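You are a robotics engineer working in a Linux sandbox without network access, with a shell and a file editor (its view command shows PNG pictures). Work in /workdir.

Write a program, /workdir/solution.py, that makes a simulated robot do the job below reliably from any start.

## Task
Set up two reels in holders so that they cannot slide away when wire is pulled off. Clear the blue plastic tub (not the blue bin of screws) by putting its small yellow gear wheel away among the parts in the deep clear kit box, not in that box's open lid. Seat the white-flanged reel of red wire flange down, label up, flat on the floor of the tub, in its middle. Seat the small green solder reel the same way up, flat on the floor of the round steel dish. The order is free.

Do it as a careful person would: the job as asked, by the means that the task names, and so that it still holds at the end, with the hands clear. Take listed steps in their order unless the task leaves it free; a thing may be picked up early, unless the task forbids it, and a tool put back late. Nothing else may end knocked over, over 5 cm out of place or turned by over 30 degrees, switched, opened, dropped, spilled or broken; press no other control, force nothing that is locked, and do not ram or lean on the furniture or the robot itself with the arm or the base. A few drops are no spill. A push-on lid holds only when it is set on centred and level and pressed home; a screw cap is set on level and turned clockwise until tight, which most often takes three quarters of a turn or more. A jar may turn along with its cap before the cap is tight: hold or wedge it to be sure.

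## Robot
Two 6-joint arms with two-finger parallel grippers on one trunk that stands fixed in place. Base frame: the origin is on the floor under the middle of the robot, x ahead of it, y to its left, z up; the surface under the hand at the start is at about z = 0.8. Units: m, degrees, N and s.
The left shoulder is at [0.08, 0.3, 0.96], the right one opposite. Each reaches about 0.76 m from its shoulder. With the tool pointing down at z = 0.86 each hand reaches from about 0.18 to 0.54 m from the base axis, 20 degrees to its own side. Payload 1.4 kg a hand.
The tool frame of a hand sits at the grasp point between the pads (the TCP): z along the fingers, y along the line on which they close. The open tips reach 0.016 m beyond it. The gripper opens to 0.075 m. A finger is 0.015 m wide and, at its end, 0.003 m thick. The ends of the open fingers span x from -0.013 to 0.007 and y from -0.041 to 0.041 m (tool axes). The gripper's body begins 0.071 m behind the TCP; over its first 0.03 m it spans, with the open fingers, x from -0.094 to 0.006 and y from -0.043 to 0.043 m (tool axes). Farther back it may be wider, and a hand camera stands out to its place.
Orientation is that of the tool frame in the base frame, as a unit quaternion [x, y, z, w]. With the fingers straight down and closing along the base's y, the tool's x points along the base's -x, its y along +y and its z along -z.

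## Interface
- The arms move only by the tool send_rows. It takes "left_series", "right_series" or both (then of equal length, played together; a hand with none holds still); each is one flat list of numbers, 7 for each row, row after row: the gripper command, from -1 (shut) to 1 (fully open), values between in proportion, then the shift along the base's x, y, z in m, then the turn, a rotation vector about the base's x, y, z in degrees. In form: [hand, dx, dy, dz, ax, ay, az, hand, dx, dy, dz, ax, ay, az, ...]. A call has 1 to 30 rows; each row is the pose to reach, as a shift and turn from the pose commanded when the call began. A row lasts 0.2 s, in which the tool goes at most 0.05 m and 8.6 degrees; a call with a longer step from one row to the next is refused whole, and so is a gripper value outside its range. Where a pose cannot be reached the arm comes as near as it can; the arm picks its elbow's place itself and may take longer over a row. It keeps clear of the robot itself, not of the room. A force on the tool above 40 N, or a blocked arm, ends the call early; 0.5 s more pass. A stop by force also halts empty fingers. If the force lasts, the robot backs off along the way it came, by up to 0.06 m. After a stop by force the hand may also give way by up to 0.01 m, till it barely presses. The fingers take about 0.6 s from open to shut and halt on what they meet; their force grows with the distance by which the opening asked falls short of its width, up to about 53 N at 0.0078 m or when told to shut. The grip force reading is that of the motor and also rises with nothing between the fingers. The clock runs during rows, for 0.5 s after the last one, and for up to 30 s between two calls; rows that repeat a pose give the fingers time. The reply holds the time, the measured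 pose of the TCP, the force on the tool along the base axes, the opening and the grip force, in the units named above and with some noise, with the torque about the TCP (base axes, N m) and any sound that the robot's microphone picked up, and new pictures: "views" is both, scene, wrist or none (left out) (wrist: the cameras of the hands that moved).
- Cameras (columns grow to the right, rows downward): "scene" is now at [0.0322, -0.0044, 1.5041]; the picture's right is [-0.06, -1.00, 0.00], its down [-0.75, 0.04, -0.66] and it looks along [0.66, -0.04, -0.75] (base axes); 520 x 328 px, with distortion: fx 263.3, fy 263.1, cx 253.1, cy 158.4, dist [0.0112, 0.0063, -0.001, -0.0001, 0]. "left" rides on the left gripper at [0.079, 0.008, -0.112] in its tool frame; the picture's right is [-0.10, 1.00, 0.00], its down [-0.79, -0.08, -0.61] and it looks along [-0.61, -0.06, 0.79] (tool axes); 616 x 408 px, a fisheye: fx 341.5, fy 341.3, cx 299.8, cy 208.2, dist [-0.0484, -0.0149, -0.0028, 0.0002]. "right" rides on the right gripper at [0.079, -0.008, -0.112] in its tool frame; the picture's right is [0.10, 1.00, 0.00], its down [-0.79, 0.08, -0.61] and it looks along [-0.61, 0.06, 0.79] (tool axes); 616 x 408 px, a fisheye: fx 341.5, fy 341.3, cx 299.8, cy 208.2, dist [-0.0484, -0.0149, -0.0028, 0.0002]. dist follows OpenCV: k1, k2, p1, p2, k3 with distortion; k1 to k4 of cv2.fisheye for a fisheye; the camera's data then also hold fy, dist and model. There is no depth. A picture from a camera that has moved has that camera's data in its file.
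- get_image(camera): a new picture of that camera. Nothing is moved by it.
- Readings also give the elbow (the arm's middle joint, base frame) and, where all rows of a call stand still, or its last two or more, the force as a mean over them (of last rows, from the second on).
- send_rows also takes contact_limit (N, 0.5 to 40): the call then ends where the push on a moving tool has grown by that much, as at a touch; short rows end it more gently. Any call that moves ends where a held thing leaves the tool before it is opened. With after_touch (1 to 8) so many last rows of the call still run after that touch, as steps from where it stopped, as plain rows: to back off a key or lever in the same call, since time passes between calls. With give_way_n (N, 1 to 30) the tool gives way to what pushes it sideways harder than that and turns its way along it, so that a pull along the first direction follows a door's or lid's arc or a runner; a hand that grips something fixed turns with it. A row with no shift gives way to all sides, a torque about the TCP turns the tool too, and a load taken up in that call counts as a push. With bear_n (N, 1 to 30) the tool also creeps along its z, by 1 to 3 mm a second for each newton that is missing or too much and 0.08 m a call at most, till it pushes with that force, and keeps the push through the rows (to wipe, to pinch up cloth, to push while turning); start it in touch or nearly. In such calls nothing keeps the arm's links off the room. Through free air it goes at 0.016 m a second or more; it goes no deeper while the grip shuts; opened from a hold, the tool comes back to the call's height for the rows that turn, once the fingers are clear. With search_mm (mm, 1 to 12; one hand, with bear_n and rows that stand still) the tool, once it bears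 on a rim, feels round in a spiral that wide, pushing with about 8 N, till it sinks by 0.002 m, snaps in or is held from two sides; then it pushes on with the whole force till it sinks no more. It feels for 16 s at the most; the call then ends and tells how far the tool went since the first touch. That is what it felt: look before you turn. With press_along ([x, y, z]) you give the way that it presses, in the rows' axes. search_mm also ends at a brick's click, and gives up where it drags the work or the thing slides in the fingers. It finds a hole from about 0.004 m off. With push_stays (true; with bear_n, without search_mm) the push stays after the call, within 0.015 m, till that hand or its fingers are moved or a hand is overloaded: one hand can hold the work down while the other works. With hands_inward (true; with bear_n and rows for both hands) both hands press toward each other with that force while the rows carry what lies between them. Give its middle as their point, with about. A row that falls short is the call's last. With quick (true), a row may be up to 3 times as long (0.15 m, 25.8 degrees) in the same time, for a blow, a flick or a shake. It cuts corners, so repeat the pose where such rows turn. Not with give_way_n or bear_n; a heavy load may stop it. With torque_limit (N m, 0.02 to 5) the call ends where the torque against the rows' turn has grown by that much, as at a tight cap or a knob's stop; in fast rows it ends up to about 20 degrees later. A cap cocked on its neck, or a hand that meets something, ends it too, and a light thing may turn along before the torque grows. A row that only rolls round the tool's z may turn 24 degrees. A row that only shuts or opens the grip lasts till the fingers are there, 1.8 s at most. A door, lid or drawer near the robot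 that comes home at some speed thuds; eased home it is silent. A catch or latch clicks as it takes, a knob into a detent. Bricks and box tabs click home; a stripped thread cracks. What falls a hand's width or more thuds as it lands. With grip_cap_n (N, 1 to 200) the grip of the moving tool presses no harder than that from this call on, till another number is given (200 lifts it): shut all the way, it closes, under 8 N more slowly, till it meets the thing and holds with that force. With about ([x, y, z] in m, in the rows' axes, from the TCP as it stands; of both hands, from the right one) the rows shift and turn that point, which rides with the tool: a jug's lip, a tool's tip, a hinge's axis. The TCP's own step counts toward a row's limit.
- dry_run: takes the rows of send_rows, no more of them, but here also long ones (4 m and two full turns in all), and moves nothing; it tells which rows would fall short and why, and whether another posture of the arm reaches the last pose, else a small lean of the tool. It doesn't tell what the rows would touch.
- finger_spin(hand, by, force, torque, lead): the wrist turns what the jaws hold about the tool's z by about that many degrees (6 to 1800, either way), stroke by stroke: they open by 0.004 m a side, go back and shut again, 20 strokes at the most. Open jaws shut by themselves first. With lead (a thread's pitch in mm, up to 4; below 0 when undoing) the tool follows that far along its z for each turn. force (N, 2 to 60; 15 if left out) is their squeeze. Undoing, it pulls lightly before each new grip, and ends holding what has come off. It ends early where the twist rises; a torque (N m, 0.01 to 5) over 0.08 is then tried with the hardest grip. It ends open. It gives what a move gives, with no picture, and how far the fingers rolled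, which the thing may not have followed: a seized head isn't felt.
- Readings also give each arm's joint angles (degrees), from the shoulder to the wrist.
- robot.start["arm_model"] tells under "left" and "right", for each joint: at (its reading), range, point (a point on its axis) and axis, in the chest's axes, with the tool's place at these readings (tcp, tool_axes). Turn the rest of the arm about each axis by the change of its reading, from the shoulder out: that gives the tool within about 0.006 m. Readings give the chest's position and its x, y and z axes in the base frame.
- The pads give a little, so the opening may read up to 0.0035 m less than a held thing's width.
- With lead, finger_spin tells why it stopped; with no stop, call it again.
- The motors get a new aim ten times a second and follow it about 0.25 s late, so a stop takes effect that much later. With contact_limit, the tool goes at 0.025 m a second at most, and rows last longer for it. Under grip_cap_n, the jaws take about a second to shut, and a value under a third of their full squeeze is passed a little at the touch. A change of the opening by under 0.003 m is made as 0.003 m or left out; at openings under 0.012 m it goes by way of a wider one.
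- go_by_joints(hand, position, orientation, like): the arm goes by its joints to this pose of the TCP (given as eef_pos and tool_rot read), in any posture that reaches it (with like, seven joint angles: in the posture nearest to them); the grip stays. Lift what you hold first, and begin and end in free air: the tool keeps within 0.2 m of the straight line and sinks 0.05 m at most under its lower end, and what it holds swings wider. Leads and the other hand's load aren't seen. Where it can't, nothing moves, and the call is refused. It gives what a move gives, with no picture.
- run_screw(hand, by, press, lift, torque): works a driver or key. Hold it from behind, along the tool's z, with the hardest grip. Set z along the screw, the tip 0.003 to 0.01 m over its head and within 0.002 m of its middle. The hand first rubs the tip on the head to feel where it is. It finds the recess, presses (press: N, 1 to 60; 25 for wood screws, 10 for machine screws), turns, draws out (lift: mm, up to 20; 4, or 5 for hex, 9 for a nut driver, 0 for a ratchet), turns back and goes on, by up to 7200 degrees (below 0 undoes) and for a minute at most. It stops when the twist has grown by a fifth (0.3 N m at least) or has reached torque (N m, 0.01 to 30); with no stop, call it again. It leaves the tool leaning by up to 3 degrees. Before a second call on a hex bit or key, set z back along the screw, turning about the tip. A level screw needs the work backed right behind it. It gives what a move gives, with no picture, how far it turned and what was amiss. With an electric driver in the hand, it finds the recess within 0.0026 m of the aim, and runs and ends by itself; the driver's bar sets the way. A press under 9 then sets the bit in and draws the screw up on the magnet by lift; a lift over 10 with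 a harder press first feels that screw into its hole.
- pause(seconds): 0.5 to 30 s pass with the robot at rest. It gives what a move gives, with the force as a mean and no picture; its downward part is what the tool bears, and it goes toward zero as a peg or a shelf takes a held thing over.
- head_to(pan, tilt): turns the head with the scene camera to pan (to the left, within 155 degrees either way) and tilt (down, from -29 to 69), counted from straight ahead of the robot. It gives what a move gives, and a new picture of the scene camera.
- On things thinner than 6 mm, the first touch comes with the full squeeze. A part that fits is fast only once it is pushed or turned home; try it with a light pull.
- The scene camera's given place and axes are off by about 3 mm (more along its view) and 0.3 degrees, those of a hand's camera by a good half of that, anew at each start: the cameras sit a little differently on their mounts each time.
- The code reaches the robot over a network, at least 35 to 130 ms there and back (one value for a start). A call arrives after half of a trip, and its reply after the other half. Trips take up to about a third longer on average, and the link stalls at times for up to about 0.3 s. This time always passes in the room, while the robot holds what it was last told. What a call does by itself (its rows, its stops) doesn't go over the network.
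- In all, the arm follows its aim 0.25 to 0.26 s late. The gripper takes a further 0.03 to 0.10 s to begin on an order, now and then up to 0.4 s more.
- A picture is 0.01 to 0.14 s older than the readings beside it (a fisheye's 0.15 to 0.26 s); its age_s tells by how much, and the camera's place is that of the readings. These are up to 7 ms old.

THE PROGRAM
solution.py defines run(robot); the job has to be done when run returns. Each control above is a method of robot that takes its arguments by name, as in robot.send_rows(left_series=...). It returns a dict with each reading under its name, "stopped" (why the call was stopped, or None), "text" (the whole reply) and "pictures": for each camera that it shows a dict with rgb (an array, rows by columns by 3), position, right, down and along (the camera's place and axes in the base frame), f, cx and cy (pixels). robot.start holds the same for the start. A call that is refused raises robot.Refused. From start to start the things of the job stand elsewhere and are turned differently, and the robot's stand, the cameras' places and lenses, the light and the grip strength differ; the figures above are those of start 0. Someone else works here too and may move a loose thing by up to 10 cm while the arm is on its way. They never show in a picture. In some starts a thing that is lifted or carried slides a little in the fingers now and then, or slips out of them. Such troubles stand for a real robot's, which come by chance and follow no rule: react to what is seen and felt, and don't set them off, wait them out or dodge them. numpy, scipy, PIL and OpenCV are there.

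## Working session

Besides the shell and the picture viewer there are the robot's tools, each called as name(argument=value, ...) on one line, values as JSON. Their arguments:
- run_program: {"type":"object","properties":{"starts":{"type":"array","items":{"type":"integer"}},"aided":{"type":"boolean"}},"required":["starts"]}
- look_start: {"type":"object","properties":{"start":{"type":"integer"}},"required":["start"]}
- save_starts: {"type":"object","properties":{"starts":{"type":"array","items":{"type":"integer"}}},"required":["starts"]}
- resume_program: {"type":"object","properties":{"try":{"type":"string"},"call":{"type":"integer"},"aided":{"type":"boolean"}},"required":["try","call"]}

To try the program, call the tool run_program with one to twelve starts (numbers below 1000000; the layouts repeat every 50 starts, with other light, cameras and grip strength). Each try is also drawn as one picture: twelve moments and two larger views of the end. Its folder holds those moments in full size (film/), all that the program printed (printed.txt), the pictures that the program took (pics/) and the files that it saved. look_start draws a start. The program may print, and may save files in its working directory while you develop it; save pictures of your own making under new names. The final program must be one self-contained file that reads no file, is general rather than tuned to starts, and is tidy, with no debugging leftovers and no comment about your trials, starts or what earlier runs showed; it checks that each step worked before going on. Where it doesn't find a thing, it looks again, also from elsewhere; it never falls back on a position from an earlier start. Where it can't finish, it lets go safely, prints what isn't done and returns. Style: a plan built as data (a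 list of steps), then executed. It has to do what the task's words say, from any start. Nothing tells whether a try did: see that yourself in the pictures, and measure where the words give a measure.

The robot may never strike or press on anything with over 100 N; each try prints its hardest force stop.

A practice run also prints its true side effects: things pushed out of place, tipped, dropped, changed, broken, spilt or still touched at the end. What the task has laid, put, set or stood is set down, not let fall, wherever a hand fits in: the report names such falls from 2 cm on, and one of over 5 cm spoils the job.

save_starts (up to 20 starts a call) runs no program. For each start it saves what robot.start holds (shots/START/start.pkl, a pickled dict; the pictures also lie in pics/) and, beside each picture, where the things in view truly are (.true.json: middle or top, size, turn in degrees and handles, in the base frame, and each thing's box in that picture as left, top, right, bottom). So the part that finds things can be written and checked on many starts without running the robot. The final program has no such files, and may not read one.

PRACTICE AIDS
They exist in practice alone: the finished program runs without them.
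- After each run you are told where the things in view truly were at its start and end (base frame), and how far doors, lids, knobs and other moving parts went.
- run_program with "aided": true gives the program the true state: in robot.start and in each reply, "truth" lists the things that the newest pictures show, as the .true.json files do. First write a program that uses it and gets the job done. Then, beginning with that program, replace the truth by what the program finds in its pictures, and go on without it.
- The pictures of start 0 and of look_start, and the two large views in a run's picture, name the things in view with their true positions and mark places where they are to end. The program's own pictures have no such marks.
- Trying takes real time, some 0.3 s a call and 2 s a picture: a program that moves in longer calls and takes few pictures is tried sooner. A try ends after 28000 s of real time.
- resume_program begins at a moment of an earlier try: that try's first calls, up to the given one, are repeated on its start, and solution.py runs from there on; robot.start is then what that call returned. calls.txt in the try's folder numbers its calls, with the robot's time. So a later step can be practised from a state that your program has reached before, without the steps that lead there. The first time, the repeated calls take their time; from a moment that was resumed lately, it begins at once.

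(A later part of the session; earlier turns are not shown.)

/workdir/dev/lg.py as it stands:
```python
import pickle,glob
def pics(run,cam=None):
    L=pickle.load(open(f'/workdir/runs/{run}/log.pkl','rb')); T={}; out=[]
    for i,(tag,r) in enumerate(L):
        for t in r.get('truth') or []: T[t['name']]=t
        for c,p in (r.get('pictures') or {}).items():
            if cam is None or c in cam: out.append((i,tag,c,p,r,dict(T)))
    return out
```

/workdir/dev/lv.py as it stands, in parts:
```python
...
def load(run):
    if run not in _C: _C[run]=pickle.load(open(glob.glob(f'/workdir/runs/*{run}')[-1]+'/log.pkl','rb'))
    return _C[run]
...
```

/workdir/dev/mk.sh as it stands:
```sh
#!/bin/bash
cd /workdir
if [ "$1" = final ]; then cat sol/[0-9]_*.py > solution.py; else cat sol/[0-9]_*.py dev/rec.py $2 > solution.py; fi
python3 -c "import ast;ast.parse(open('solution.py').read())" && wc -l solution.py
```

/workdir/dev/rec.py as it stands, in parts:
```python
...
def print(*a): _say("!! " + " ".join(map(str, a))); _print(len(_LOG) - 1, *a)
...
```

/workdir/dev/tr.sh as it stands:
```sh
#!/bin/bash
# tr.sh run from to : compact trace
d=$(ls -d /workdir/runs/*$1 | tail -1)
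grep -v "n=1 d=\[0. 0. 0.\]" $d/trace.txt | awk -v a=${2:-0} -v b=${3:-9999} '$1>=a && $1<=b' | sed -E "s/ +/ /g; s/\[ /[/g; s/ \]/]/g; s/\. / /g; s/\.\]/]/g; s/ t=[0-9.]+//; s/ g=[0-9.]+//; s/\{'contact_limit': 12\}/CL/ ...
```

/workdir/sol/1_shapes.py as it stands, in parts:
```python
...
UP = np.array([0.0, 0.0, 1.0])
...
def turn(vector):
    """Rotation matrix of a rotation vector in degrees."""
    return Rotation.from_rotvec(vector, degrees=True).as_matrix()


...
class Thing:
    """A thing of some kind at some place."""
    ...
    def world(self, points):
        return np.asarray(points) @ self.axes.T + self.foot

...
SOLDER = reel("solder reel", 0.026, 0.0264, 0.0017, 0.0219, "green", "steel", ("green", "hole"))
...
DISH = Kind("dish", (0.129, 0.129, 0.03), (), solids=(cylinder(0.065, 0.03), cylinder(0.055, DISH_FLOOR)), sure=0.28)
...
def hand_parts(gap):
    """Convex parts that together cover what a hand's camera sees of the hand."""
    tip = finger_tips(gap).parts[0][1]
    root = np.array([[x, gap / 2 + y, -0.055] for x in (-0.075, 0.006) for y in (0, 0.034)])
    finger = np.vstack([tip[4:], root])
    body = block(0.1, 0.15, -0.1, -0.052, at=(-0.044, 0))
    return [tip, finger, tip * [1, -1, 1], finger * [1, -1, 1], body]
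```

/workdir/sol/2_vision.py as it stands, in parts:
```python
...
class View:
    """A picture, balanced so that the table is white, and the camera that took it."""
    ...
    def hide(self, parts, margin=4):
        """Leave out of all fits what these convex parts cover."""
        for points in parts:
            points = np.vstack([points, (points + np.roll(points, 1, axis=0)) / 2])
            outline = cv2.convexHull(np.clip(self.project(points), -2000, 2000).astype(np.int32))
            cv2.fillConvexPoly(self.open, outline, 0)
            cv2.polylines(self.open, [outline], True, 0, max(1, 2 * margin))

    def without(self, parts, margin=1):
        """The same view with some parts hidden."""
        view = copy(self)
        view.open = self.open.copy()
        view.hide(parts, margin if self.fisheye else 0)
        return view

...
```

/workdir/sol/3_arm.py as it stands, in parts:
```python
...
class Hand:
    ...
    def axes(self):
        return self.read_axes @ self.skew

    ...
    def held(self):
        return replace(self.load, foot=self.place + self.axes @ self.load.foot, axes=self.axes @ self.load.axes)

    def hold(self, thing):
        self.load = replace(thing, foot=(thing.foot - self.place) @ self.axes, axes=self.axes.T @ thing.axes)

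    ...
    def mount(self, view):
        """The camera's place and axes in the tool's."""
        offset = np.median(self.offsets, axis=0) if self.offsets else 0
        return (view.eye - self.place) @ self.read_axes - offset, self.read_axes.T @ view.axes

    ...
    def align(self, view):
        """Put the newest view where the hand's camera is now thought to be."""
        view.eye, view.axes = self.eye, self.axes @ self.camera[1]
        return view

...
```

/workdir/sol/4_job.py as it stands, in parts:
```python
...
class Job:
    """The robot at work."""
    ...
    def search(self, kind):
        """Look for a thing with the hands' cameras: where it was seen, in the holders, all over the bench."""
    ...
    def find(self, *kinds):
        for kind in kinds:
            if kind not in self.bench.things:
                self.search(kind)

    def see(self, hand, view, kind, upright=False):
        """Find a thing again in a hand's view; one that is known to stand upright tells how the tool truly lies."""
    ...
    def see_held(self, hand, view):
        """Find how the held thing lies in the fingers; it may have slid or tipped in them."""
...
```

View /workdir/runs/037_start1022/film.png

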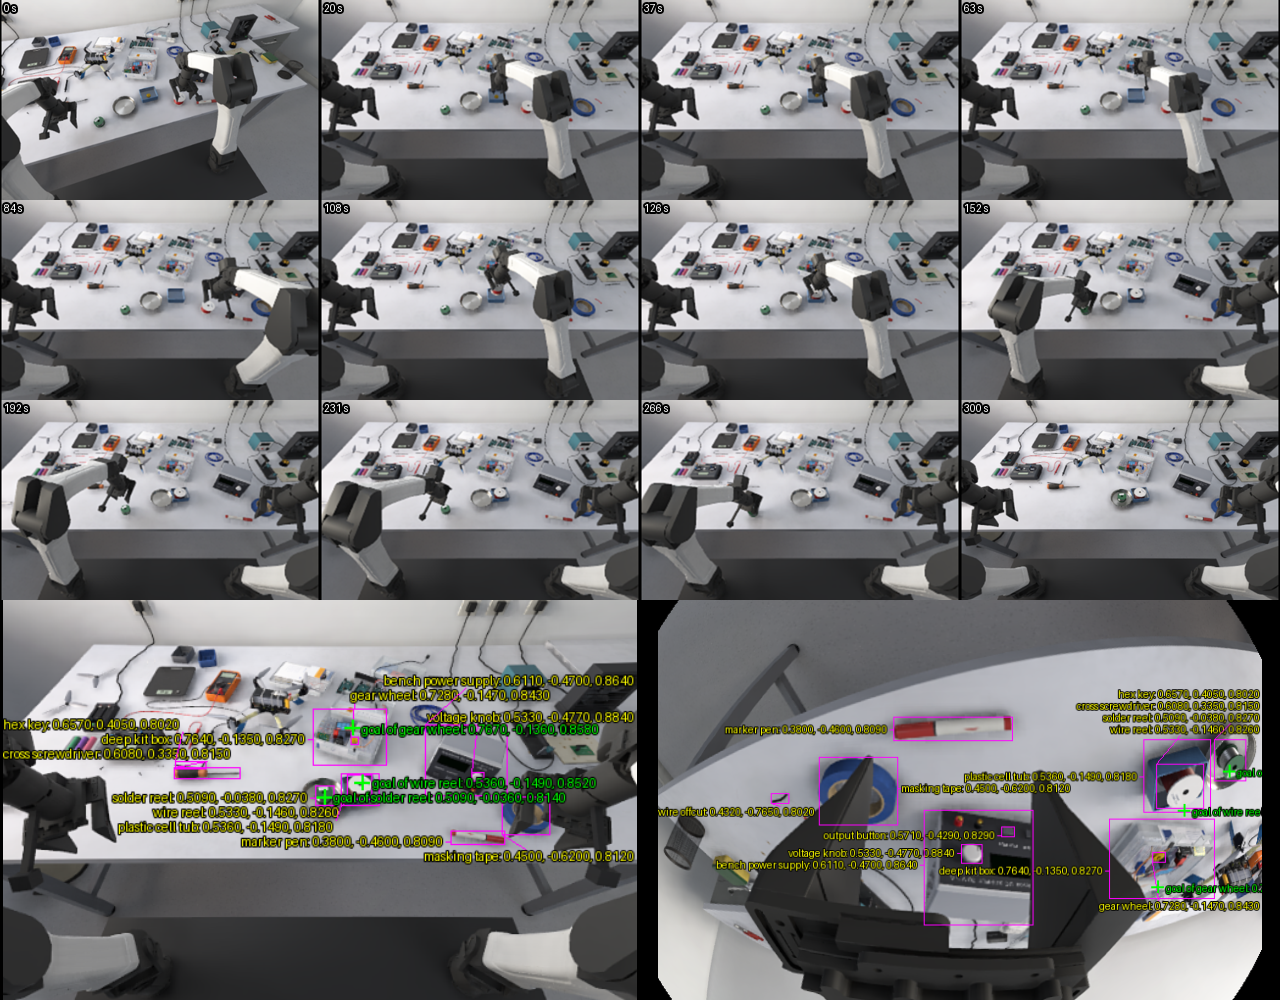

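```bash
cd /workdir; python3 - <<'E'
import cv2,numpy as np
d='runs/037_start1022/pics/'
ims=[cv2.resize(cv2.imread(d+n+'.png'),(420,278)) for n in('163_left','172_left','179_left','186_left','194_left','226_scene')]
cv2.imwrite('tmp/m.png',np.vstack([np.hstack(ims[:3]),np.hstack(ims[3:])]))
E
dev/mk.sh dev
```

```text
1696 solution.py
```

View /workdir/tmp/m.png

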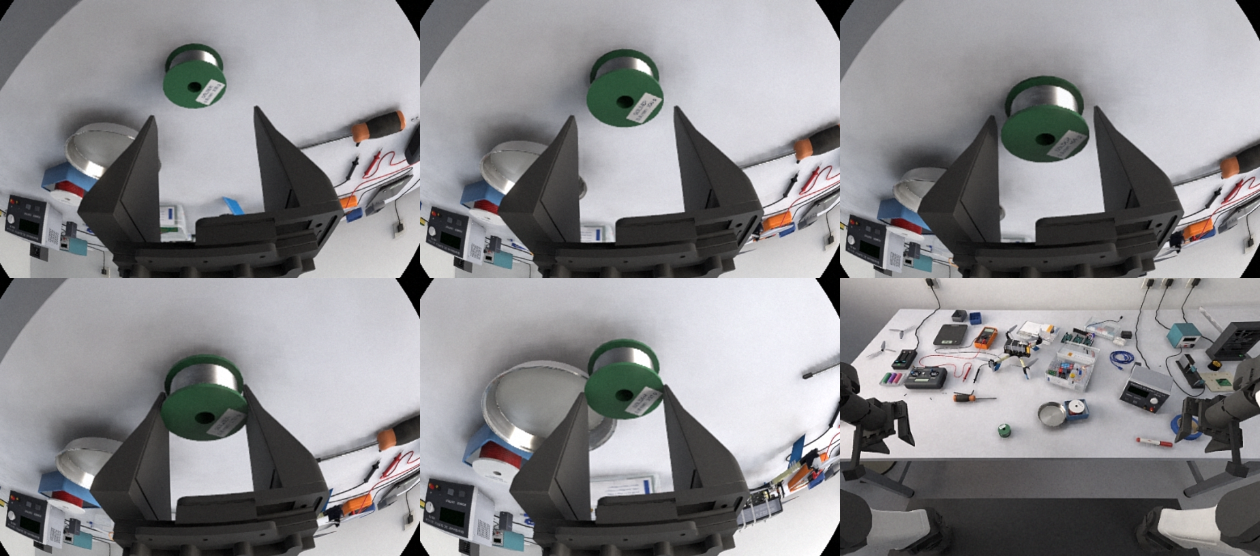

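run_program(starts=[1022,1024], aided=true)

```text
start 1022: the program ran to its end; ended at 199 s after 202 calls; force stops 0; side effects: none; picture: runs/038_start1022/film.png
truly, at the start (base frame, m): gear wheel middle [0.53, -0.13, 0.809], turned -180.0 degrees; deep kit box middle [0.764, -0.135, 0.827], turned 157.0 degrees; wire reel middle [0.441, -0.295, 0.822], turned -1.0 degrees; plastic cell tub middle [0.53, -0.13, 0.818], turned -180.0 degrees; solder reel middle [0.43, 0.172, 0.813], turned 128.0 degrees; dish top [0.489, 0.027, 0.814], turned 73.0 degrees; marker pen middle [0.38, -0.46, 0.809], turned -100.0 degrees; supply power button middle [0.59, -0.396, 0.829], slid to -0.0 (shut 0.0, open 0.003); output button middle [0.571, -0.429, 0.829], slid to -0.0 (shut 0.0, open 0.003); voltage knob middle [0.533, -0.477, 0.884], turned to 0.0 degrees (shut 0.0, open 270.0); cross screwdriver middle [0.608, 0.335, 0.815], turned -87.0 degrees; hex key middle [0.657, 0.405, 0.802], turned -100.0 degrees; bench power supply middle [0.611, -0.47, 0.864], turned -120.0 degrees; steel parts dish middle [0.489, 0.027, 0.815], turned 73.0 degrees; deep kit box catch middle [0.651, -0.134, 0.854], turned to 90.0 degrees (shut 0.0, open 90.0); servo plug middle [0.666, -0.138, 0.857], turned 167.0 degrees
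truly, at the end (base frame, m): gear wheel middle [0.729, -0.146, 0.843], turned -162.0 degrees; deep kit box middle [0.764, -0.135, 0.827], turned 157.0 degrees; wire reel middle [0.529, -0.124, 0.826], turned 22.0 degrees; plastic cell tub middle [0.531, -0.124, 0.818], turned 180.0 degrees; solder reel middle [0.488, 0.028, 0.827], turned 129.0 degrees; dish top [0.489, 0.027, 0.814], turned 73.0 degrees; marker pen middle [0.38, -0.46, 0.809], turned -100.0 degrees; voltage knob middle [0.533, -0.477, 0.884], turned to 0.0 degrees (shut 0.0, open 270.0); masking tape middle [0.45, -0.62, 0.812], turned -180.0 degrees; output button middle [0.571, -0.429, 0.829], slid to -0.0 (shut 0.0, open 0.003); supply power button middle [0.59, -0.396, 0.829], slid to -0.0 (shut 0.0, open 0.003); bench power supply middle [0.611, -0.47, 0.864], turned -120.0 degrees; cross screwdriver middle [0.608, 0.335, 0.815], turned -87.0 degrees; hex key middle [0.657, 0.405, 0.802], turned -100.0 degrees; wire offcut middle [0.432, -0.765, 0.802], turned -80.0 degrees
truly, parts that move: supply power button slides from 0 (shut) to 3 (open) mm: -0 at the start, -0 to -0 on the way, -0 at the end; output button slides from 0 (shut) to 3 (open) mm: -0 at the start, -0 to -0 on the way, -0 at the end; voltage knob turns from 0 (shut) to 270 (open) degrees: 0 at the start, 0 to 0 on the way, 0 at the end; deep kit box catch turns from 0 (shut) to 90 (open) degrees: 90 at the start, 90 to 90 on the way, 90 at the end; deep kit box catch turns from 0 (shut) to 90 (open) degrees: 90 at the start, 90 to 90 on the way, 90 at the end; deep kit box catch turns from 0 (shut) to 90 (open) degrees: 90 at the start, 90 to 90 on the way, 90 at the end; thumb stick turns from -25 (shut) to 25 (open)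 degrees: -0 at the start, -0 to -0 on the way, -0 at the end; servo horn turns from -90 (shut) to 90 (open) degrees: -0 at the start, -0 to -0 on the way, -0 at the end
202 all done

start 1024: the program ran to its end; ended at 259 s after 251 calls; force stops 0; side effects: none; picture: runs/038_start1024/film.png
truly, at the start (base frame, m): gear wheel middle [0.48, -0.08, 0.809], turned -180.0 degrees; deep kit box middle [0.714, -0.085, 0.827], turned 157.0 degrees; wire reel middle [0.424, -0.251, 0.822], turned -124.0 degrees; plastic cell tub middle [0.48, -0.08, 0.818], turned -180.0 degrees; solder reel middle [0.367, 0.308, 0.813], turned 64.0 degrees; dish top [0.379, 0.159, 0.814], turned -150.0 degrees; marker pen middle [0.33, -0.41, 0.809], turned -100.0 degrees; voltage knob middle [0.483, -0.427, 0.884], turned to 0.0 degrees (shut 0.0, open 270.0); supply power button middle [0.54, -0.346, 0.829], slid to -0.0 (shut 0.0, open 0.003); steel parts dish middle [0.379, 0.159, 0.815], turned -150.0 degrees; cross screwdriver middle [0.558, 0.385, 0.815], turned -87.0 degrees; bench power supply middle [0.561, -0.42, 0.864], turned -120.0 degrees; hex key middle [0.607, 0.455, 0.802], turned -100.0 degrees; masking tape middle [0.4, -0.57, 0.812], turned -180.0 degrees; deep kit box catch middle [0.601, -0.084, 0.854], turned to 90.0 degrees (shut 0.0, open 90.0); servo plug middle [0.616, -0.088, 0.857], turned 167.0 degrees
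truly, at the end (base frame, m): gear wheel middle [0.674, -0.099, 0.843], turned -177.0 degrees; deep kit box middle [0.714, -0.085, 0.827], turned 157.0 degrees; wire reel middle [0.48, -0.075, 0.826], turned -93.0 degrees; plastic cell tub middle [0.48, -0.074, 0.818], turned -180.0 degrees; solder reel middle [0.385, 0.159, 0.827], turned 43.0 degrees; dish top [0.379, 0.159, 0.814], turned -150.0 degrees; marker pen middle [0.33, -0.41, 0.809], turned -100.0 degrees; voltage knob middle [0.483, -0.427, 0.884], turned to 0.0 degrees (shut 0.0, open 270.0); masking tape middle [0.4, -0.57, 0.812], turned -180.0 degrees; output button middle [0.521, -0.379, 0.829], slid to -0.0 (shut 0.0, open 0.003); bench power supply middle [0.561, -0.42, 0.864], turned -120.0 degrees; supply power button middle [0.54, -0.346, 0.829], slid to -0.0 (shut 0.0, open 0.003); steel parts dish middle [0.379, 0.159, 0.815], turned -150.0 degrees; cross screwdriver middle [0.558, 0.385, 0.815], turned -87.0 degrees; wire offcut middle [0.382, -0.715, 0.802], turned -80.0 degrees; wire offcut middle [0.451, -0.692, 0.802], turned -150.0 degrees
truly, parts that move: voltage knob turns from 0 (shut) to 270 (open) degrees: 0 at the start, 0 to 0 on the way, 0 at the end; supply power button slides from 0 (shut) to 3 (open) mm: -0 at the start, -0 to -0 on the way, -0 at the end; deep kit box catch turns from 0 (shut) to 90 (open) degrees: 90 at the start, 90 to 90 on the way, 90 at the end; deep kit box catch turns from 0 (shut) to 90 (open) degrees: 90 at the start, 90 to 90 on the way, 90 at the end; deep kit box catch turns from 0 (shut) to 90 (open) degrees: 90 at the start, 90 to 90 on the way, 90 at the end; thumb stick turns from -25 (shut) to 25 (open) degrees: -0 at the start, -0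 to -0 on the way, -0 at the end; servo horn turns from -90 (shut) to 90 (open) degrees: -0 at the start, -0 to -0 on the way, -0 at the end; output button slides from 0 (shut) to 3 (open) mm: -0 at the start, -0 to -0 on the way, -0 at the end
174 solder reel in the dish, try 1: the solder reel slipped out of the fingers
251 all done
```

```bash
cd /workdir; sed -n 150,200p runs/037_start1022/calls.txt | tr '\n' '|'; echo; python3 - <<'E'
import json,numpy as np
for n in('163_left','172_left','179_left','186_left','194_left'):
    j=json.load(open(f'runs/037_start1022/pics/{n}.json')); print(n,np.round(j['position'],4),np.round(j['along'],3))
print(j.keys())
E
W=190 dev/tr.sh 038_start1022 158 178; cat dev/rec.py | head -90
```

```text
150 148.8 s get_image|151 149.7 s send_rows|152 150.4 s send_rows|153 151.2 s send_rows|154 151.9 s send_rows|155 152.7 s send_rows|156 152.7 s get_image|157 154.2 s send_rows|158 155.0 s send_rows|159 155.8 s send_rows|160 156.5 s send_rows|161 157.2 s send_rows|162 158.0 s send_rows|163 158.0 s get_image|164 158.9 s send_rows|165 159.6 s send_rows|166 160.4 s send_rows|167 161.1 s send_rows|168 163.7 s send_rows|169 164.4 s send_rows|170 164.5 s get_image|171 166.2 s send_rows|172 166.9 s send_rows|173 167.7 s send_rows|174 168.6 s send_rows|175 171.4 s send_rows|176 172.3 s send_rows|177 173.1 s send_rows|178 173.8 s send_rows|179 174.6 s send_rows|180 175.3 s send_rows|181 176.1 s send_rows|182 176.8 s send_rows|183 177.6 s send_rows|184 181.9 s send_rows|185 183.7 s send_rows|186 184.4 s send_rows|187 185.3 s send_rows|188 186.0 s send_rows|189 186.8 s send_rows|190 187.5 s send_rows|191 188.3 s send_rows|192 189.1 s send_rows|193 189.8 s send_rows|194 190.6 s send_rows|195 191.3 s send_rows|196 192.1 s send_rows|197 192.8 s send_rows|198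 196.0 s send_rows|199 197.0 s head_to|200 202.7 s send_rows|
163_left [0.3122 0.2222 0.9668] [ 0.783 -0.324 -0.531]
172_left [0.3313 0.214  0.9398] [ 0.74  -0.348 -0.575]
179_left [0.3288 0.2146 0.9076] [ 0.75  -0.347 -0.563]
186_left [0.3285 0.2152 0.9189] [ 0.75  -0.344 -0.565]
194_left [0.3897 0.0908 0.9563] [ 0.737 -0.352 -0.577]
dict_keys(['position', 'right', 'down', 'along', 'f', 'cx', 'cy', 'fy', 'dist', 'model', 'age_s'])
159 see solder reel s=0.87/0.72 at=[430 167 801.8] moved=[-0.1 -0.5 0.4] skew=[-1.2 2.9 0.4] tit=[-3.1 0.1 -3.3]
159 == pick
160 l n=3 d=[0 0 0] w=[0 0 0] err=[0.5 0.1 0] at=[428.4 167.8 824.2] F=[-0.4 -0.3 3.3] gap=49.6 
161 l n=1 d=[0 0 6] w=[0 0 0] err=[0.5 0.4 -5.6] at=[428.9 168.2 824.6] F=[1.7 -0.4 -1.3] gap=49.6 
162 l n=1 d=[-0.3 -0.2 6] w=[0 0 0] err=[-4.1 1 -5.4] at=[424.5 169 825.2] F=[-2.6 2.2 -2.8] gap=49.6 
163 l n=1 d=[2.3 -0.7 6] w=[-0.4 -0.7 -0] err=[-4.3 1.7 -3.3] at=[422.5 170 827.9] F=[-2.4 0.2 -3.1] gap=49.6 
164 l n=1 d=[3.5 -1.3 6] w=[-0.5 -1.2 -0] err=[1 -0.7 1] at=[427 168 834.9] F=[4.1 -0.9 -3.2] gap=49.6 
166 held s=0.85 top=[-2.2 0.1 -4] up=[-14.8 -0.2 -55.4] foot=[427.9 167.8 812.9] lean=0.5
166 == carry
166 best_release left cost=0.5 head=-28 tilt=15 roll=-1
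167 l n=1 d=[0 0 6] w=[0 0 0] err=[-0.6 0.8 -1.8] at=[426.4 168.8 839.1] F=[-0.3 0.3 -2.6] gap=49.6 
168 l n=1 d=[0.4 -0.5 6] w=[0 -0 -0.1] err=[1.4 -0.2 0.1] at=[428.2 168.1 845.2] F=[-0.2 -0.1 -4] gap=49.6 
169 l n=1 d=[-0.7 -0.1 10] w=[0 -0 -0.1] err=[-0.7 0.3 1.4] at=[426.8 168.3 856.6] F=[-0.7 0.1 -5.1] gap=49.6 
170 l n=1 d=[0.1 -0.2 10] w=[0.1 0.1 -0.1] err=[0.5 -0.5 -0.9] at=[427.4 167.6 865.7] F=[0.3 0.9 -4.4] gap=49.6 
171 l n=1 d=[-0.2 0.2 6.2] w=[0 0.1 -0.1] err=[-0.3 -0 0.3] at=[426.9 167.8 872.2] F=[0.9 -0.1 -3.1] gap=49.6 
172 l n=10 d=[61.1 -138.4 -8.2] w=[-0.3 -0.3 -7.7] err=[3.6 -0.6 11.4] at=[491.6 28.8 875.4] F=[-3.7 3.5 -0.4] gap=49.6 
174 held s=0.81 top=[-2.2 -0.3 -3.9] up=[-15 -0.1 -55.3] foot=[492.8 27.8 853.5] lean=1.1
174 see dish s=0.43/0.00 at=[490 20 800] moved=[1 -9 0] skew=[-1.2 2.9 0.4] tit=[10.2 -8.4 44.4]
174 best_release left cost=0.7 head=-19 tilt=15 roll=-0
174 == put
175 l n=3 d=[-2.6 -8.2 0] w=[0.5 1 9.3] err=[0.2 0.5 -1.8] at=[489.2 21.1 873.7] F=[-9.7 7 -3.7] gap=49.6 
176 l n=1 d=[-0.1 -0.2 -6] w=[0.1 -0.1 0.2] err=[0.7 -0.5 2.3] at=[489.8 20.4 870] F=[-5.4 5.5 -0.6] gap=49.6 
177 l n=1 d=[-0.5 0.2 -6] w=[0.1 0.1 -0.1] err=[-0.5 -0.7 1.6] at=[488.8 19.9 865.6] F=[0.5 0.3 1.3] gap=49.6 
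178 l n=1 d=[0.1 0.3 -7.6] w=[0.1 0.1 0] err=[-0.5 -0.2 -0.8] at=[488.4 20 857.2] F=[4.8 -3.3 1] gap=49.6 


# ---- dev recording (not part of the final program)
import pickle as _pk, traceback as _tb, time as _time
_run = run
np.set_printoptions(precision=1, suppress=True, linewidth=220)
_LOG = []; _TXT = []
def _say(s): _TXT.append(f"{len(_LOG)-1:3d} {s}")
class _Rec:
    def __init__(s, robot):
        st = dict(robot.start); st["pictures"] = dict(st.get("pictures") or {})
        for side in ("left", "right"):
            if side not in st["pictures"]: st["pictures"][side] = robot.get_image(camera=side)["pictures"][side]
        if "arm_model" not in st: st["arm_model"] = _pk.load(open("/workdir/shots/0/start.pkl", "rb"))["arm_model"]
        s._r = robot; s.start = st; s.Refused = robot.Refused; _LOG.append(("start", {}, robot.start, {}))
    def __getattr__(s, name):
        f = getattr(s._r, name)
        def call(**k):
            rep = f(**k); _LOG.append((name, k, rep, {})); return rep
        return call
def _wrap(cls, name, after):
    f = getattr(cls, name)
    def g(*a, **k):
        return after(f, *a, **k)
    setattr(cls, name, g)
def _send(f, h, poses, **o):
    p0 = h.place
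    try: return f(h, poses, **o)
    finally:
        r = h.reading; want = poses[-1][0]
        _say(f"{h.side[0]} t={r['t']:.1f} n={len(poses)} d={want*1000} w={poses[-1][1]} err={(h.place-p0-want)*1000} at={h.place*1000} F={np.array(r[h.side+'_wrist_force'])} gap={h.gap*1000:.1f} g={r[h.side+'_grip_force']} {'BEAR' if 'bear_n' in o else 'CL' if o else ''} {r['stopped'] or ''} {[k for k in r if 'reach' in k] or ''}")
_wrap(Hand, "send", _send)
def _look(f, h):
    v = f(h); _LOG[-1][3].update(side=h.side, eye=v.eye.copy(), axes=v.axes.copy(), place=h.place, tool=h.axes, gap=h.gap, fits=[]); return v
_wrap(Hand, "look", _look)
_fit0 = fit
def fit(view, start, reaches, *a, **k):
    t = _fit0(view, start, reaches, *a, **k)
    if t.kind.name != "fingers":
        _LOG[-1][3].setdefault("fits", []).append((t.kind.name, start.foot, start.axes, t.foot, t.axes, t.score, view.eye.copy(), view.axes.copy()))
    return t
def _see(f, job, hand, view, kind, *a, **k):
    last = job.bench.things[kind]; t = f(job, hand, view, kind, *a, **k)
    _say(f"   see {kind.name} s={t.score:.2f}/{t.support:.2f} at={t.foot*1000} moved={(t.foot-last.foot)*1000} lean={t.lean:.1f} skew={turn_between(np.eye(3), hand.skew)} top_in_tool={(t.top-hand.place)@hand.axes*1000}"); return t
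_wrap(Job, "see", _see)
def _fallen(f, job, view, kind, holder):
    last = job.bench.things[kind]; ok = f(job, view, kind, holder); t = job.bench.things[kind]
    _say(f"   fallen {ok} s={t.score:.2f}/{t.support:.2f} mid={t.middle*1000} moved={(t.middle-last.middle)*1000} up={t.up*100}"); return ok
_wrap(Job, "see_fallen", _fallen)
def _shaded(f, job, view, gear):
    ok = f(job, view, gear); t = job.bench[GEAR]; _say(f"   strayed {ok} s={t.score:.2f}/{t.support:.2f} at={t.foot*1000} moved={(t.foot-gear.foot)*1000}"); return ok
_wrap(Job, "see_strayed", _shaded)
def _held(f, job, hand, view):
    f(job, hand, view); _say(f"   held s={hand.load.score:.2f} top={hand.load.top*1000} up={hand.load.up*57.3} foot={hand.held.foot*1000} lean={hand.held.lean:.1f}")
_wrap(Job, "see_held", _held)
def _survey(f, job, *a, **k):
    f(job, *a, **k); _say("SURVEY " + "; ".join(f"{k.name} {t.foot*1000} {t.score:.2f}" for k, t in job.bench.things.items()))
_wrap(Job, "survey", _survey)
def _insp(f, job, kind):
    t = f(job, kind); _LOG[-1][3].setdefault("fits", []).append((t.kind.name, t.foot, t.axes, t.foot, t.axes, t.score, _LOG[-1][3]["eye"], _LOG[-1][3]["axes"])); _say(f"   INSPECT mid={t.middle*1000} up={t.up*100}"); return t
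_wrap(Job, "inspect", _insp)
def _phase(n):
    def g(f, *a, **k):
        _say("== " + n); return f(*a, **k)
    return g
for _n in ("approach", "drag", "straddle", "pick", "carry", "put", "let_go", "check", "search", "put_back", "inspect", "peek", "set_right"): _wrap(Job, _n, _phase(_n))
def _desc(name):
    f = globals()[name]
    def g(hand, *a):
        c, A = f(hand, *a)
        import inspect
        if inspect.stack()[1].function != "best_grasp":
            e = Rotation.from_matrix(A).as_euler("ZYZ", degrees=True); _say(f"   {name} {hand.side} cost={c:.1f} head={e[0]:.0f} tilt={180-e[1]:.0f} roll={e[2]:.0f}")
        return c, A
    globals()[name] = g
_desc("best_grasp"); _desc("best_drag"); _desc("best_release")
_print = print
def print(*a): _say("!! " + " ".join(map(str, a))); _print(len(_LOG) - 1, *a)
def run(robot):
    try: _run(_Rec(robot))
    except Exception: _say(_tb.format_exc()); _print(_tb.format_exc()[-900:])
    finally:
        _pk.dump(_LOG, open("log.pkl", "wb")); open("trace.txt", "w").write("\n".join(_TXT) + "\n")
```

```bash
cd /workdir; cat > dev/probe.py <<'E'
import numpy as np
def run(robot):
    r = robot.start
    print({k: np.round(r[k], 4).tolist() for k in r if k in ("left_eef_pos", "left_wrist_force", "left_finger_gap", "left_grip_force", "left_joint angles", "t")})
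    print(r["text"][:300])
    p = robot.get_image(camera="scene"); robot.get_image(camera="left")
E
cp dev/probe.py solution.py
```

```text
(no output)
```

resume_program(try="037_start1022", call=167, aided=true)

```text
start 1022: the program ran to its end; ended at 161 s after 2 calls; force stops 0; side effects: solder reel is still touched; picture: runs/039_start1022/film.png
truly, at the start (base frame, m): gear wheel middle [0.53, -0.13, 0.809], turned -180.0 degrees; deep kit box middle [0.764, -0.135, 0.827], turned 157.0 degrees; wire reel middle [0.441, -0.295, 0.822], turned -1.0 degrees; plastic cell tub middle [0.53, -0.13, 0.818], turned -180.0 degrees; solder reel middle [0.43, 0.172, 0.813], turned 128.0 degrees; dish top [0.489, 0.027, 0.814], turned 73.0 degrees; marker pen middle [0.38, -0.46, 0.809], turned -100.0 degrees; supply power button middle [0.59, -0.396, 0.829], slid to -0.0 (shut 0.0, open 0.003); output button middle [0.571, -0.429, 0.829], slid to -0.0 (shut 0.0, open 0.003); voltage knob middle [0.533, -0.477, 0.884], turned to 0.0 degrees (shut 0.0, open 270.0); cross screwdriver middle [0.608, 0.335, 0.815], turned -87.0 degrees; hex key middle [0.657, 0.405, 0.802], turned -100.0 degrees; bench power supply middle [0.611, -0.47, 0.864], turned -120.0 degrees; steel parts dish middle [0.489, 0.027, 0.815], turned 73.0 degrees; deep kit box catch middle [0.651, -0.134, 0.854], turned to 90.0 degrees (shut 0.0, open 90.0); servo plug middle [0.666, -0.138, 0.857], turned 167.0 degrees
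truly, at the end (base frame, m): gear wheel middle [0.728, -0.147, 0.843], turned -173.0 degrees; deep kit box middle [0.764, -0.135, 0.827], turned 157.0 degrees; wire reel middle [0.528, -0.124, 0.826], turned 24.0 degrees; plastic cell tub middle [0.53, -0.124, 0.818], turned 180.0 degrees; solder reel middle [0.431, 0.171, 0.834], turned 126.0 degrees; dish top [0.489, 0.027, 0.814], turned 73.0 degrees; steel parts dish middle [0.489, 0.027, 0.815], turned 73.0 degrees; marker pen middle [0.38, -0.46, 0.809], turned -100.0 degrees; cross screwdriver middle [0.608, 0.335, 0.815], turned -87.0 degrees; voltage knob middle [0.533, -0.477, 0.884], turned to 0.0 degrees (shut 0.0, open 270.0); hex key middle [0.657, 0.405, 0.802], turned -100.0 degrees; drone motor middle [0.751, 0.09, 0.859], turned to -0.0 degrees (shut 0.0, open 360.0); anticlockwise propeller middle [0.742, 0.103, 0.873], turned -180.0 degrees; deep kit box catch middle [0.686, -0.054, 0.854], turned to 90.0 degrees (shut 0.0, open 90.0); masking tape middle [0.45, -0.62, 0.812], turned -180.0 degrees; output button middle [0.571, -0.429, 0.829], slid to -0.0 (shut 0.0, open 0.003)
truly, parts that move: supply power button slides from 0 (shut) to 3 (open) mm: -0 at the start, -0 to -0 on the way, -0 at the end; output button slides from 0 (shut) to 3 (open) mm: -0 at the start, -0 to -0 on the way, -0 at the end; voltage knob turns from 0 (shut) to 270 (open) degrees: 0 at the start, 0 to 0 on the way, 0 at the end; deep kit box catch turns from 0 (shut) to 90 (open) degrees: 90 at the start, 90 to 90 on the way, 90 at the end; deep kit box catch turns from 0 (shut) to 90 (open) degrees: 90 at the start, 90 to 90 on the way, 90 at the end; deep kit box catch turns from 0 (shut) to 90 (open) degrees: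 90 at the start, 90 to 90 on the way, 90 at the end; drone motor turns from 0 (shut) to 360 (open) degrees: -0 at the start, -0 to -0 on the way, -0 at the end
{'t': 161.1, 'left_eef_pos': [0.4292, 0.1692, 0.8657], 'left_wrist_force': [0.0, -0.3, -4.3], 'left_finger_gap': 0.05, 'left_grip_force': 59.6, 'left_joint angles': [19.0, 23.6, 0.0, 102.0, 36.5, 88.6, -0.3]}
t: 161.1
left_eef_pos: [0.4292, 0.1692, 0.8657]
left_tool_rot: [0.166, 0.974, -0.037, 0.151]
left_wrist_force: [0.0, -0.3, -4.3]
left_moment: [-0.05, -0.07, -0.01]
left_finger_gap: 0.05
left_grip_force: 59.6
left_joint angles: [19.0, 23.6, 0.0, 102.0, 36.5, 88.6, -0.3]
left_elbow: [0.179, 0.2591, 1.
```

```bash
cd /workdir; ls runs/039_start1022/pics; python3 - <<'E'
import cv2,numpy as np,glob
d='runs/037_start1022/pics/'
fs=[d+'186_left.png',sorted(glob.glob('runs/039_start1022/pics/*left.png'))[-1],d+'194_left.png']
ims=[cv2.resize(cv2.imread(f)[60:280,190:420],None,fx=1.8,fy=1.8) for f in fs]
cv2.imwrite('tmp/m.png',np.hstack(ims))
E
W=150 dev/tr.sh 038_start1022 150 159 | head -14; cat dev/slides.py
```

```text
193_scene.json
193_scene.png
194_left.json
194_left.png
150 l n=1 d=[-1.4 0.3 -9.9] w=[-0.1 0.2 0.1] err=[0.5 -0.3 0] at=[430.6 167.2 860.6] F=[2.5 -1 2.5] gap=64.0 
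151 l n=1 d=[-0.9 0.3 -5.5] w=[0.2 0 0.1] err=[-0.1 -1 0.1] at=[429.6 166.5 855.2] F=[-0.9 -0.4 1.8] gap=64.0 
153 see solder reel s=0.84/0.82 at=[430.1 167.6 801.4] moved=[-0.5 0.3 -0.6] skew=[-1.2 2.7 0.4] tit=[6.8 1.1 26.5]
154 l n=1 d=[-0.2 0.3 -6] w=[0.1 -0.2 0.2] err=[-0.2 0.4 -0.3] at=[429.2 167.4 848.9] F=[-1.7 0.5 2] gap=64.0 
155 l n=1 d=[-0.1 0.2 -10] w=[0.1 -0.2 0.1] err=[-0.2 -0.4 0] at=[428.9 167.2 838.9] F=[2.9 -0.8 1.2] gap=64.0 
156 l n=1 d=[-0.1 0.6 -10] w=[-0 -0.3 0.1] err=[-0.1 -0.4 -0.3] at=[428.7 167.4 828.6] F=[1.2 0.4 1] gap=64.0 
157 l n=1 d=[-0 0.5 -4.1] w=[0.1 0.1 0.1] err=[-0.6 -0.2 0] at=[428.1 167.7 824.5] F=[1.2 0.6 1.7] gap=64.0 
159 see solder reel s=0.87/0.72 at=[430 167 801.8] moved=[-0.1 -0.5 0.4] skew=[-1.2 2.9 0.4] tit=[-3.1 0.1 -3.3]
159 == pick
import sys,re,glob,numpy as np
np.set_printoptions(precision=1,suppress=True)
for d in sorted(sum([glob.glob(f'/workdir/runs/{p}*') for p in sys.argv[1:]],[])):
    try: T=open(d+'/trace.txt').read().split('\n')
    except: continue
    last=None; out=[]; hold=False
    for l in T:
        if '== pick' in l: last=None; hold=True
        if '== let_go' in l or 'slipped' in l:
            hold=False
            if 'slipped' in l: out.append('SLIP@'+l.split()[0])
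        m=re.search(r'held s=\S+ top=\[([^\]]*)\] up=\[([^\]]*)\]',l)
        if m:
            v=np.array((m[1]+' '+m[2]).split(),float)
            if last is not None and abs(v-last).max()>2: out.append(f'slide@{l.split()[0]} {v-last}')
            last=v
        m=re.search(r' g=(\S+)',l)
        if m and hold and float(m[1])<20: out.append(f'g={m[1]}@{l.split()[0]}')
    if out: print(d.split('/')[-1],'; '.join(out))
```

View /workdir/tmp/m.png

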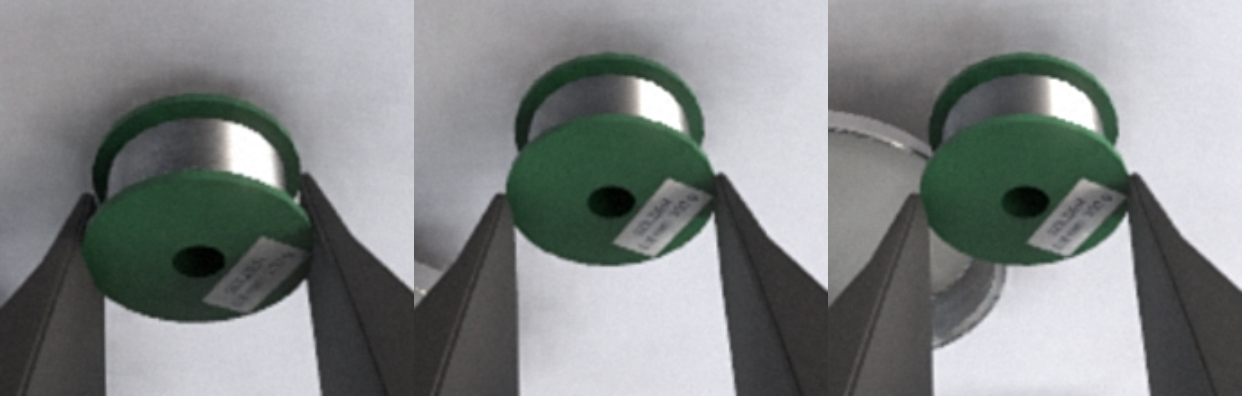

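```bash
cd /workdir; python3 - <<'E'
import re,glob,numpy as np
for d in sorted(glob.glob('/workdir/runs/0[1-3]*')):
    n=int(d.split('/')[-1][:3])
    if n in (13,14,15,22,23,24,25,32,33): continue
    try: T=open(d+'/trace.txt').read().split('\n')
    except: continue
    ph='';last=None
    for i,l in enumerate(T):
        if '== ' in l: ph=l.split('== ')[1]
        if '== pick' in l: last=None; z0=None
        m=re.search(r' at=\[([^\]]*)\].*gap=(\S+) g=(\S+)',l)
        if m:
            at=np.array(m[1].split(),float); dd=re.search(r'n=(\d+) d=\[([^\]]*)\]',l)
            if ph=='pick' and z0 is None: z0=at[2]; kind=m[2]
            prev=(ph,at[2]-(z0 or 0) if 'z0' in dir() else 0,dd[1],np.round(np.array(dd[2].split(),float)))
        m=re.search(r'held s=\S+ top=\[([^\]]*)\] up=\[([^\]]*)\]',l)
        if m:
            v=np.array((m[1]+' '+m[2]).split(),float)
            if last is not None and abs(v-last).max()>3: print(d.split('/')[-1],kind,'slide',ph,np.round(v-last))
            last=v
        if 'slipped' in l:
            nxt=next((x for x in T[i:] if 'INSPECT' in x),'')
            print(d.split('/')[-1],kind,'SLIP',prev[0],'lift %.0f'%prev[1],prev[2],prev[3],re.sub(r'\s+',' ',nxt[nxt.find('mid'):])[:60])
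E
```

```text
010_start9 23.9 slide carry [ 2.  0. -2.  4.  1. -1.]
010_start9 24.4 slide put [-2.  2.  0. -8.  4.  4.]
011_start9 23.7 slide carry [ 4. -1. -2. 11. -1. -5.]
012_start10 23.7 slide carry [ 4. -1. -2. 10. -1. -4.]
012_start11 23.9 slide carry [ 1.  1. -1.  2.  3. -0.]
012_start11 23.9 slide put [ 1.  0. -1.  3.  2. -0.]
012_start11 23.9 slide put [-2. -1.  0. -6. -5.  1.]
012_start4 23.9 slide carry [ 4.  0. -3. 11.  0. -3.]
012_start4 49.7 SLIP put lift 57 1 [-0.  0. -6.] 
012_start6 23.9 slide put [ 2.  2. -1.  6.  2. -0.]
012_start6 23.9 slide put [-2. -1.  0. -6.  1.  0.]
012_start7 24.1 slide put [ 3.  0. -3.  6.  0. -0.]
012_start8 24.0 slide put [ 2. -0. -2.  4. -0. -0.]
016_start5 50.2 slide put [-0. -0.  6. -5.  0.  6.]
017_start14 67.9 slide carry [ 2. -0. -4.  3. -2. -4.]
017_start5 68.0 slide put [ 1.  0. -3.  2. -0. -2.]
017_start5 50.5 slide put [-1. -0.  5. -4. -0.  4.]
018_start14 67.7 SLIP carry lift 92 1 [-1.  0. 10.] mid=[378.6 56.8 828.5] up=[-60.5 -79.6 -0.9]
018_start14 50.4 SLIP carry lift 20 1 [ 1. -0. 10.] 
019_start13 23.8 slide carry [ 4.  1. -3. 11.  2. -4.]
019_start14 24.1 slide carry [ 4. -1. -3. 11. -0. -2.]
019_start14 24.1 slide put [ 3.  0. -3.  8. -0.  0.]
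019_start15 67.8 SLIP carry lift 37 1 [-0. -0. 10.] mid=[ 352.7 -125.1 825.2] up=[ 0. 0. 100.]
019_start15 67.5 SLIP carry lift 51 1 [-0.  0. 10.] mid=[336.5 -46.4 825.2] up=[ 0. 0. 100.]
019_start15 50.2 slide carry [ 2.  0.  9.  0.  1. -0.]
019_start16 24.0 slide carry [ 4.  0. -3. 11.  0. -2.]
019_start17 23.7 slide carry [ 4. -0. -3. 11. -0. -1.]
019_start17 23.7 slide put [ 1.  1. -1.  3.  4.  0.]
019_start4 24.2 slide put [ 2.  1. -2.  4.  4.  0.]
019_start4 68.2 SLIP carry lift 62 16 [ 89. 263.  -6.] mid=[ 437.7 -278.2 815.8] up=[ 0. 0. 100.]
020_start14 23.9 slide carry [ 4. -0. -4. 10. -1. -1.]
020_start14 23.9 slide put [ 3.  2. -3.  7.  5.  1.]
020_start14 67.5 SLIP carry lift 42 1 [-1. -0. 10.] mid=[ 320.1 -217. 822. ] up=[ 0. 0. 100.]
020_start18 23.8 slide carry [ 4. -0. -4. 11. -0. -1.]
020_start19 23.9 slide carry [ 3.  0. -2.  8.  2. -2.]
020_start20 24.0 slide carry [ 4. -1. -4. 10. -1. -1.]
020_start20 24.0 slide put [ 3.  1. -2.  7.  3.  0.]
020_start20 50.0 SLIP carry lift 63 12 [  54. -189.   -8.] mid=[467.7 190.5 809.2] up=[ 0. 0. 100.]
020_start22 24.5 slide carry [ 5. -0. -3. 11. -1. -3.]
020_start23 50.2 SLIP carry lift 58 10 [ -23. -143.   -2.] mid=[441.1 97. 823.2] up=[ 0. 0. 100.]
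020_start24 24.4 slide carry [ 5. -0. -4. 11.  0. -2.]
020_start24 24.4 slide put [ 2.  1. -2.  6.  4. -0.]
021_start25 24.0 slide carry [ 2. -0. -2.  5.  1. -2.]
021_start25 50.2 slide put [ 1.  0. -5.  3.  0. -1.]
021_start25 50.2 slide put [-2. -0.  6. -2. -0.  0.]
021_start26 24.1 slide carry [ 4.  0. -3. 12.  0. -2.]
021_start27 23.8 slide carry [ 3. -1. -3. 10. -2. -4.]
021_start28 23.8 slide carry [ 4. -1. -3. 11.  0. -2.]
021_start29 24.7 slide carry [ 5. -0. -4. 11. -1. -3.]
021_start30 24.0 slide carry [ 3.  1. -1.  7.  5. -2.]
021_start30 67.5 SLIP carry lift 62 13 [162. 139.  -4.] mid=[ 406.1 -198.9 820.5] up=[ 0. 0. 100.]
021_start31 23.9 slide carry [ 5. -1. -4. 11. -0. -1.]
021_start32 24.1 slide carry [ 5. -0. -4. 11.  1. -3.]
026_start33 24.3 slide carry [ 5.  0. -4. 11.  0. -2.]
026_start34 23.9 slide carry [ 4. -1. -2. 11. -1. -4.]
026_start35 50.0 slide carry [ 3.  0.  8. -0. -3.  0.]
026_start36 23.9 slide carry [ 4. -0. -4. 11. -1. -1.]
026_start37 50.2 SLIP carry lift 58 16 [ -29. -269.   -1.] mid=[474.8 247.8 807.6] up=[ 0. 0. 100.]
026_start37 49.7 SLIP carry lift 58 12 [ -62. -178.   -5.] mid=[451.2 159.1 808.4] up=[ 0. 0. 100.]
026_start38 23.9 slide carry [ 2.  2. -1.  4.  5. -2.]
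026_start39 24.5 slide carry [ 5. -1. -4. 10. -1. -1.]
031_start83 27.4 SLIP pick lift 106 8 [ 25. -12.  16.] 
034_start202 23.9 slide carry [ 5. -0. -3. 12.  1. -3.]
034_start203 24.1 slide carry [ 5. -0. -4. 11. -0. -2.]
034_start204 24.0 slide carry [ 4. -1. -4. 11. -0. -1.]
034_start205 24.0 slide carry [ 5. -1. -3. 12. -1. -3.]
034_start205 67.7 slide carry [ 0.  0.  0.  6. -0. -2.]
034_start205 49.9 slide carry [ 4.  0. 11.  1. -0. -0.]
034_start207 24.1 slide carry [ 5. -0. -3. 11. -0. -2.]
034_start208 24.0 slide put [ 3.  1. -1.  5.  1. -1.]
034_start209 23.8 slide carry [ 3.  0. -2.  8.  1. -3.]
034_start210 24.2 slide carry [ 4. -2. -2.  7. -4. -3.]
034_start211 23.8 slide put [-1. -1.  1. -5. -5.  1.]
035_start14 23.9 slide carry [ 4. -0. -4. 11.  0. -1.]
035_start20 24.0 slide carry [ 5. -0. -4. 11.  0. -1.]
035_start20 24.0 slide put [ 3.  2. -2.  6.  1.  0.]
035_start23 24.0 slide carry [ 4. -0. -4. 12. -1. -2.]
035_start23 24.0 slide put [ 2.  1. -2.  6.  4.  0.]
035_start30 24.0 slide carry [ 4. -0. -3. 10.  1. -3.]
035_start30 67.8 slide carry [ 0. -0. -0.  3.  0. -1.]
035_start30 67.8 slide put [ 1.  0.  0.  3.  0. -1.]
035_start30 50.4 SLIP carry lift 28 1 [-0. -0. 10.] mid=[463.1 358.4 810.4] up=[ 0. 0. 100.]
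035_start37 24.0 slide carry [ 5. -0. -3. 11.  0. -2.]
035_start37 50.2 SLIP carry lift 30 1 [ 0.  0. 10.] mid=[441.8 335.7 807.5] up=[ 0. 0. 100.]
035_start4 23.9 slide carry [ 4. -1. -3. 12.  1. -2.]
035_start4 23.9 slide put [ 1.  1. -1.  2.  3.  0.]
038_start1022 24.0 slide carry [ 4. -0. -3. 11. -1. -3.]
038_start1024 24.1 slide carry [ 5. -0. -3. 11. -1. -2.]
038_start1024 50.0 SLIP carry lift 52 11 [  10. -153.   -1.] mid=[369.6 268.2 810.4] up=[ 0. 0. 100.]
```

```bash
cd /workdir; cat dev/vt.py | head -40; cat > dev/t_slid.py <<'E'
exec(open('/workdir/dev/vt.py').read())
import cv2
L=pickle.load(open('/workdir/runs/038_start1022/log.pkl','rb'))
class R: pass
r=R(); r.start=L[0][2]; job=Job(r); h=job.hands[0]
# tool pose in the camera's frame, from a logged look of the same start
e=[x for x in L if x[3].get('side')=='left'][3]
v0=View(e[2]['pictures']['left']); rd=Rotation.from_quat(e[2]['left_tool_rot']).as_matrix(); pl=np.array(e[2]['left_eef_pos'])
Rc=v0.axes.T@rd; pc=(pl-v0.eye)@v0.axes
h.skew=turn([-1.2,2.9,0.4])
def load(f):
    j=json.load(open(f+'.json')); j['rgb']=cv2.imread(f+'.png')[...,::-1]; v=View(j)
    h.reading=dict(h.reading); h.reading['left_eef_pos']=v.eye+v.axes@pc; h.reading['left_tool_rot']=Rotation.from_matrix(v.axes@Rc).as_quat(); h.reading['left_finger_gap']=0.05
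    h.camera=h.mount(v); h.align(v).hide([h.place+p@h.axes.T for p in hand_parts(h.gap)]); return v
def say(t): print(t,'s=%.2f/%.2f'%(h.load.score,h.load.support),'top',np.round(h.load.top*1000,1),'lean %.1f'%h.held.lean)
v=load('/workdir/runs/037_start1022/pics/186_left')
h.hold(Thing(SOLDER,h.place+h.axes@[-0.002,0,-0.003]-UP*0.0264)); job.see_held(h,v); say('before'); l0=h.load
for f in('039_start1022/pics/194_left','037_start1022/pics/194_left'):
    v=load('/workdir/runs/'+f); h.load=l0; job.see_held(h,v); say(f)
    if '037' in f:
        job.bench.things[DISH]=Thing(DISH,np.array([0.489,0.027,0.8])); d=job.see(h,v.without([h.held.world(SOLDER.solids[0])],3),DISH); print('dish',np.round(d.foot*1000),d.score)
E
python3 dev/t_slid.py
```

```text
import sys,time,pickle,json,glob
sys.path.insert(0,'/workdir/dev')
exec(''.join(open(f).read() for f in sorted(glob.glob('/workdir/sol/[0-9]_*.py'))))
from lg import pics
np.set_printoptions(precision=1,suppress=True,linewidth=200)
NAMES={'wire reel':WIRE,'solder reel':SOLDER,'gear wheel':GEAR,'plastic cell tub':TUB,'steel parts dish':DISH,'deep kit box':BOX,'bench power supply':SUPPLY}
def true_thing(t):
    k=NAMES[t['name']]; yaw=t['yaw']+(180 if k is BOX else 90 if k is SUPPLY else 0)
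    return Thing(k,np.array(t['centre'][:2]+[t['foot_top_z'][0]]),turn(UP*yaw))
def show(view,things,sc=2,crop=True,size=None,hid=True):
    im=np.clip(view.rgb[:,:,::-1]*200,0,255).astype(np.uint8)
    if hid: im[view.open==0]=im[view.open==0]//2+np.uint8([60,0,60])
    im=cv2.resize(im,None,fx=sc,fy=sc,interpolation=cv2.INTER_CUBIC); A=[]
    for th in things:
        if th is None: continue
        for pts,n,a,b in Outline(view,th).borders():
            uv=(view.project(pts)+.5)*sc-.5; A.append(uv)
            for u in uv: cv2.circle(im,(int(u[0]*4),int(u[1]*4)),3,(0,255,255) if a!='yellow' else (255,0,0),-1,cv2.LINE_AA,2)
    if size:
        A=np.vstack(A) if A else np.array([[im.shape[1]/2,im.shape[0]/2]]); c=(A.min(0)+A.max(0))/2
        im=cv2.getRectSubPix(im,size,(float(int(c[0]))+.5*(1-size[0]%2),float(int(c[1]))+.5*(1-size[1]%2)))
    return im
def mont(ims,cols,f='/workdir/tmp/m.png'):
    ims=list(ims)
    while len(ims)%cols: ims.append(ims[0]*0)
    cv2.imwrite(f,np.vstack([np.hstack(ims[i:i+cols]) for i in range(0,len(ims),cols)]))
def label(im,s): cv2.putText(im,s,(3,14),0,.45,(0,0,255),1,cv2.LINE_AA); return im
def toolof(r,h): return np.array(r[h+'_eef_pos']),Rotation.from_quat(r[h+'_tool_rot']).as_matrix()
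Kind.__repr__=lambda k:k.nameTraceback (most recent call last):
  File "/workdir/dev/t_slid.py", line 8, in <module>
    v0=View(e[2]['pictures']['left']); rd=Rotation.from_quat(e[2]['left_tool_rot']).as_matrix(); pl=np.array(e[2]['left_eef_pos'])
                                                             ~~~~^^^^^^^^^^^^^^^^^
KeyError: 'left_tool_rot'
```

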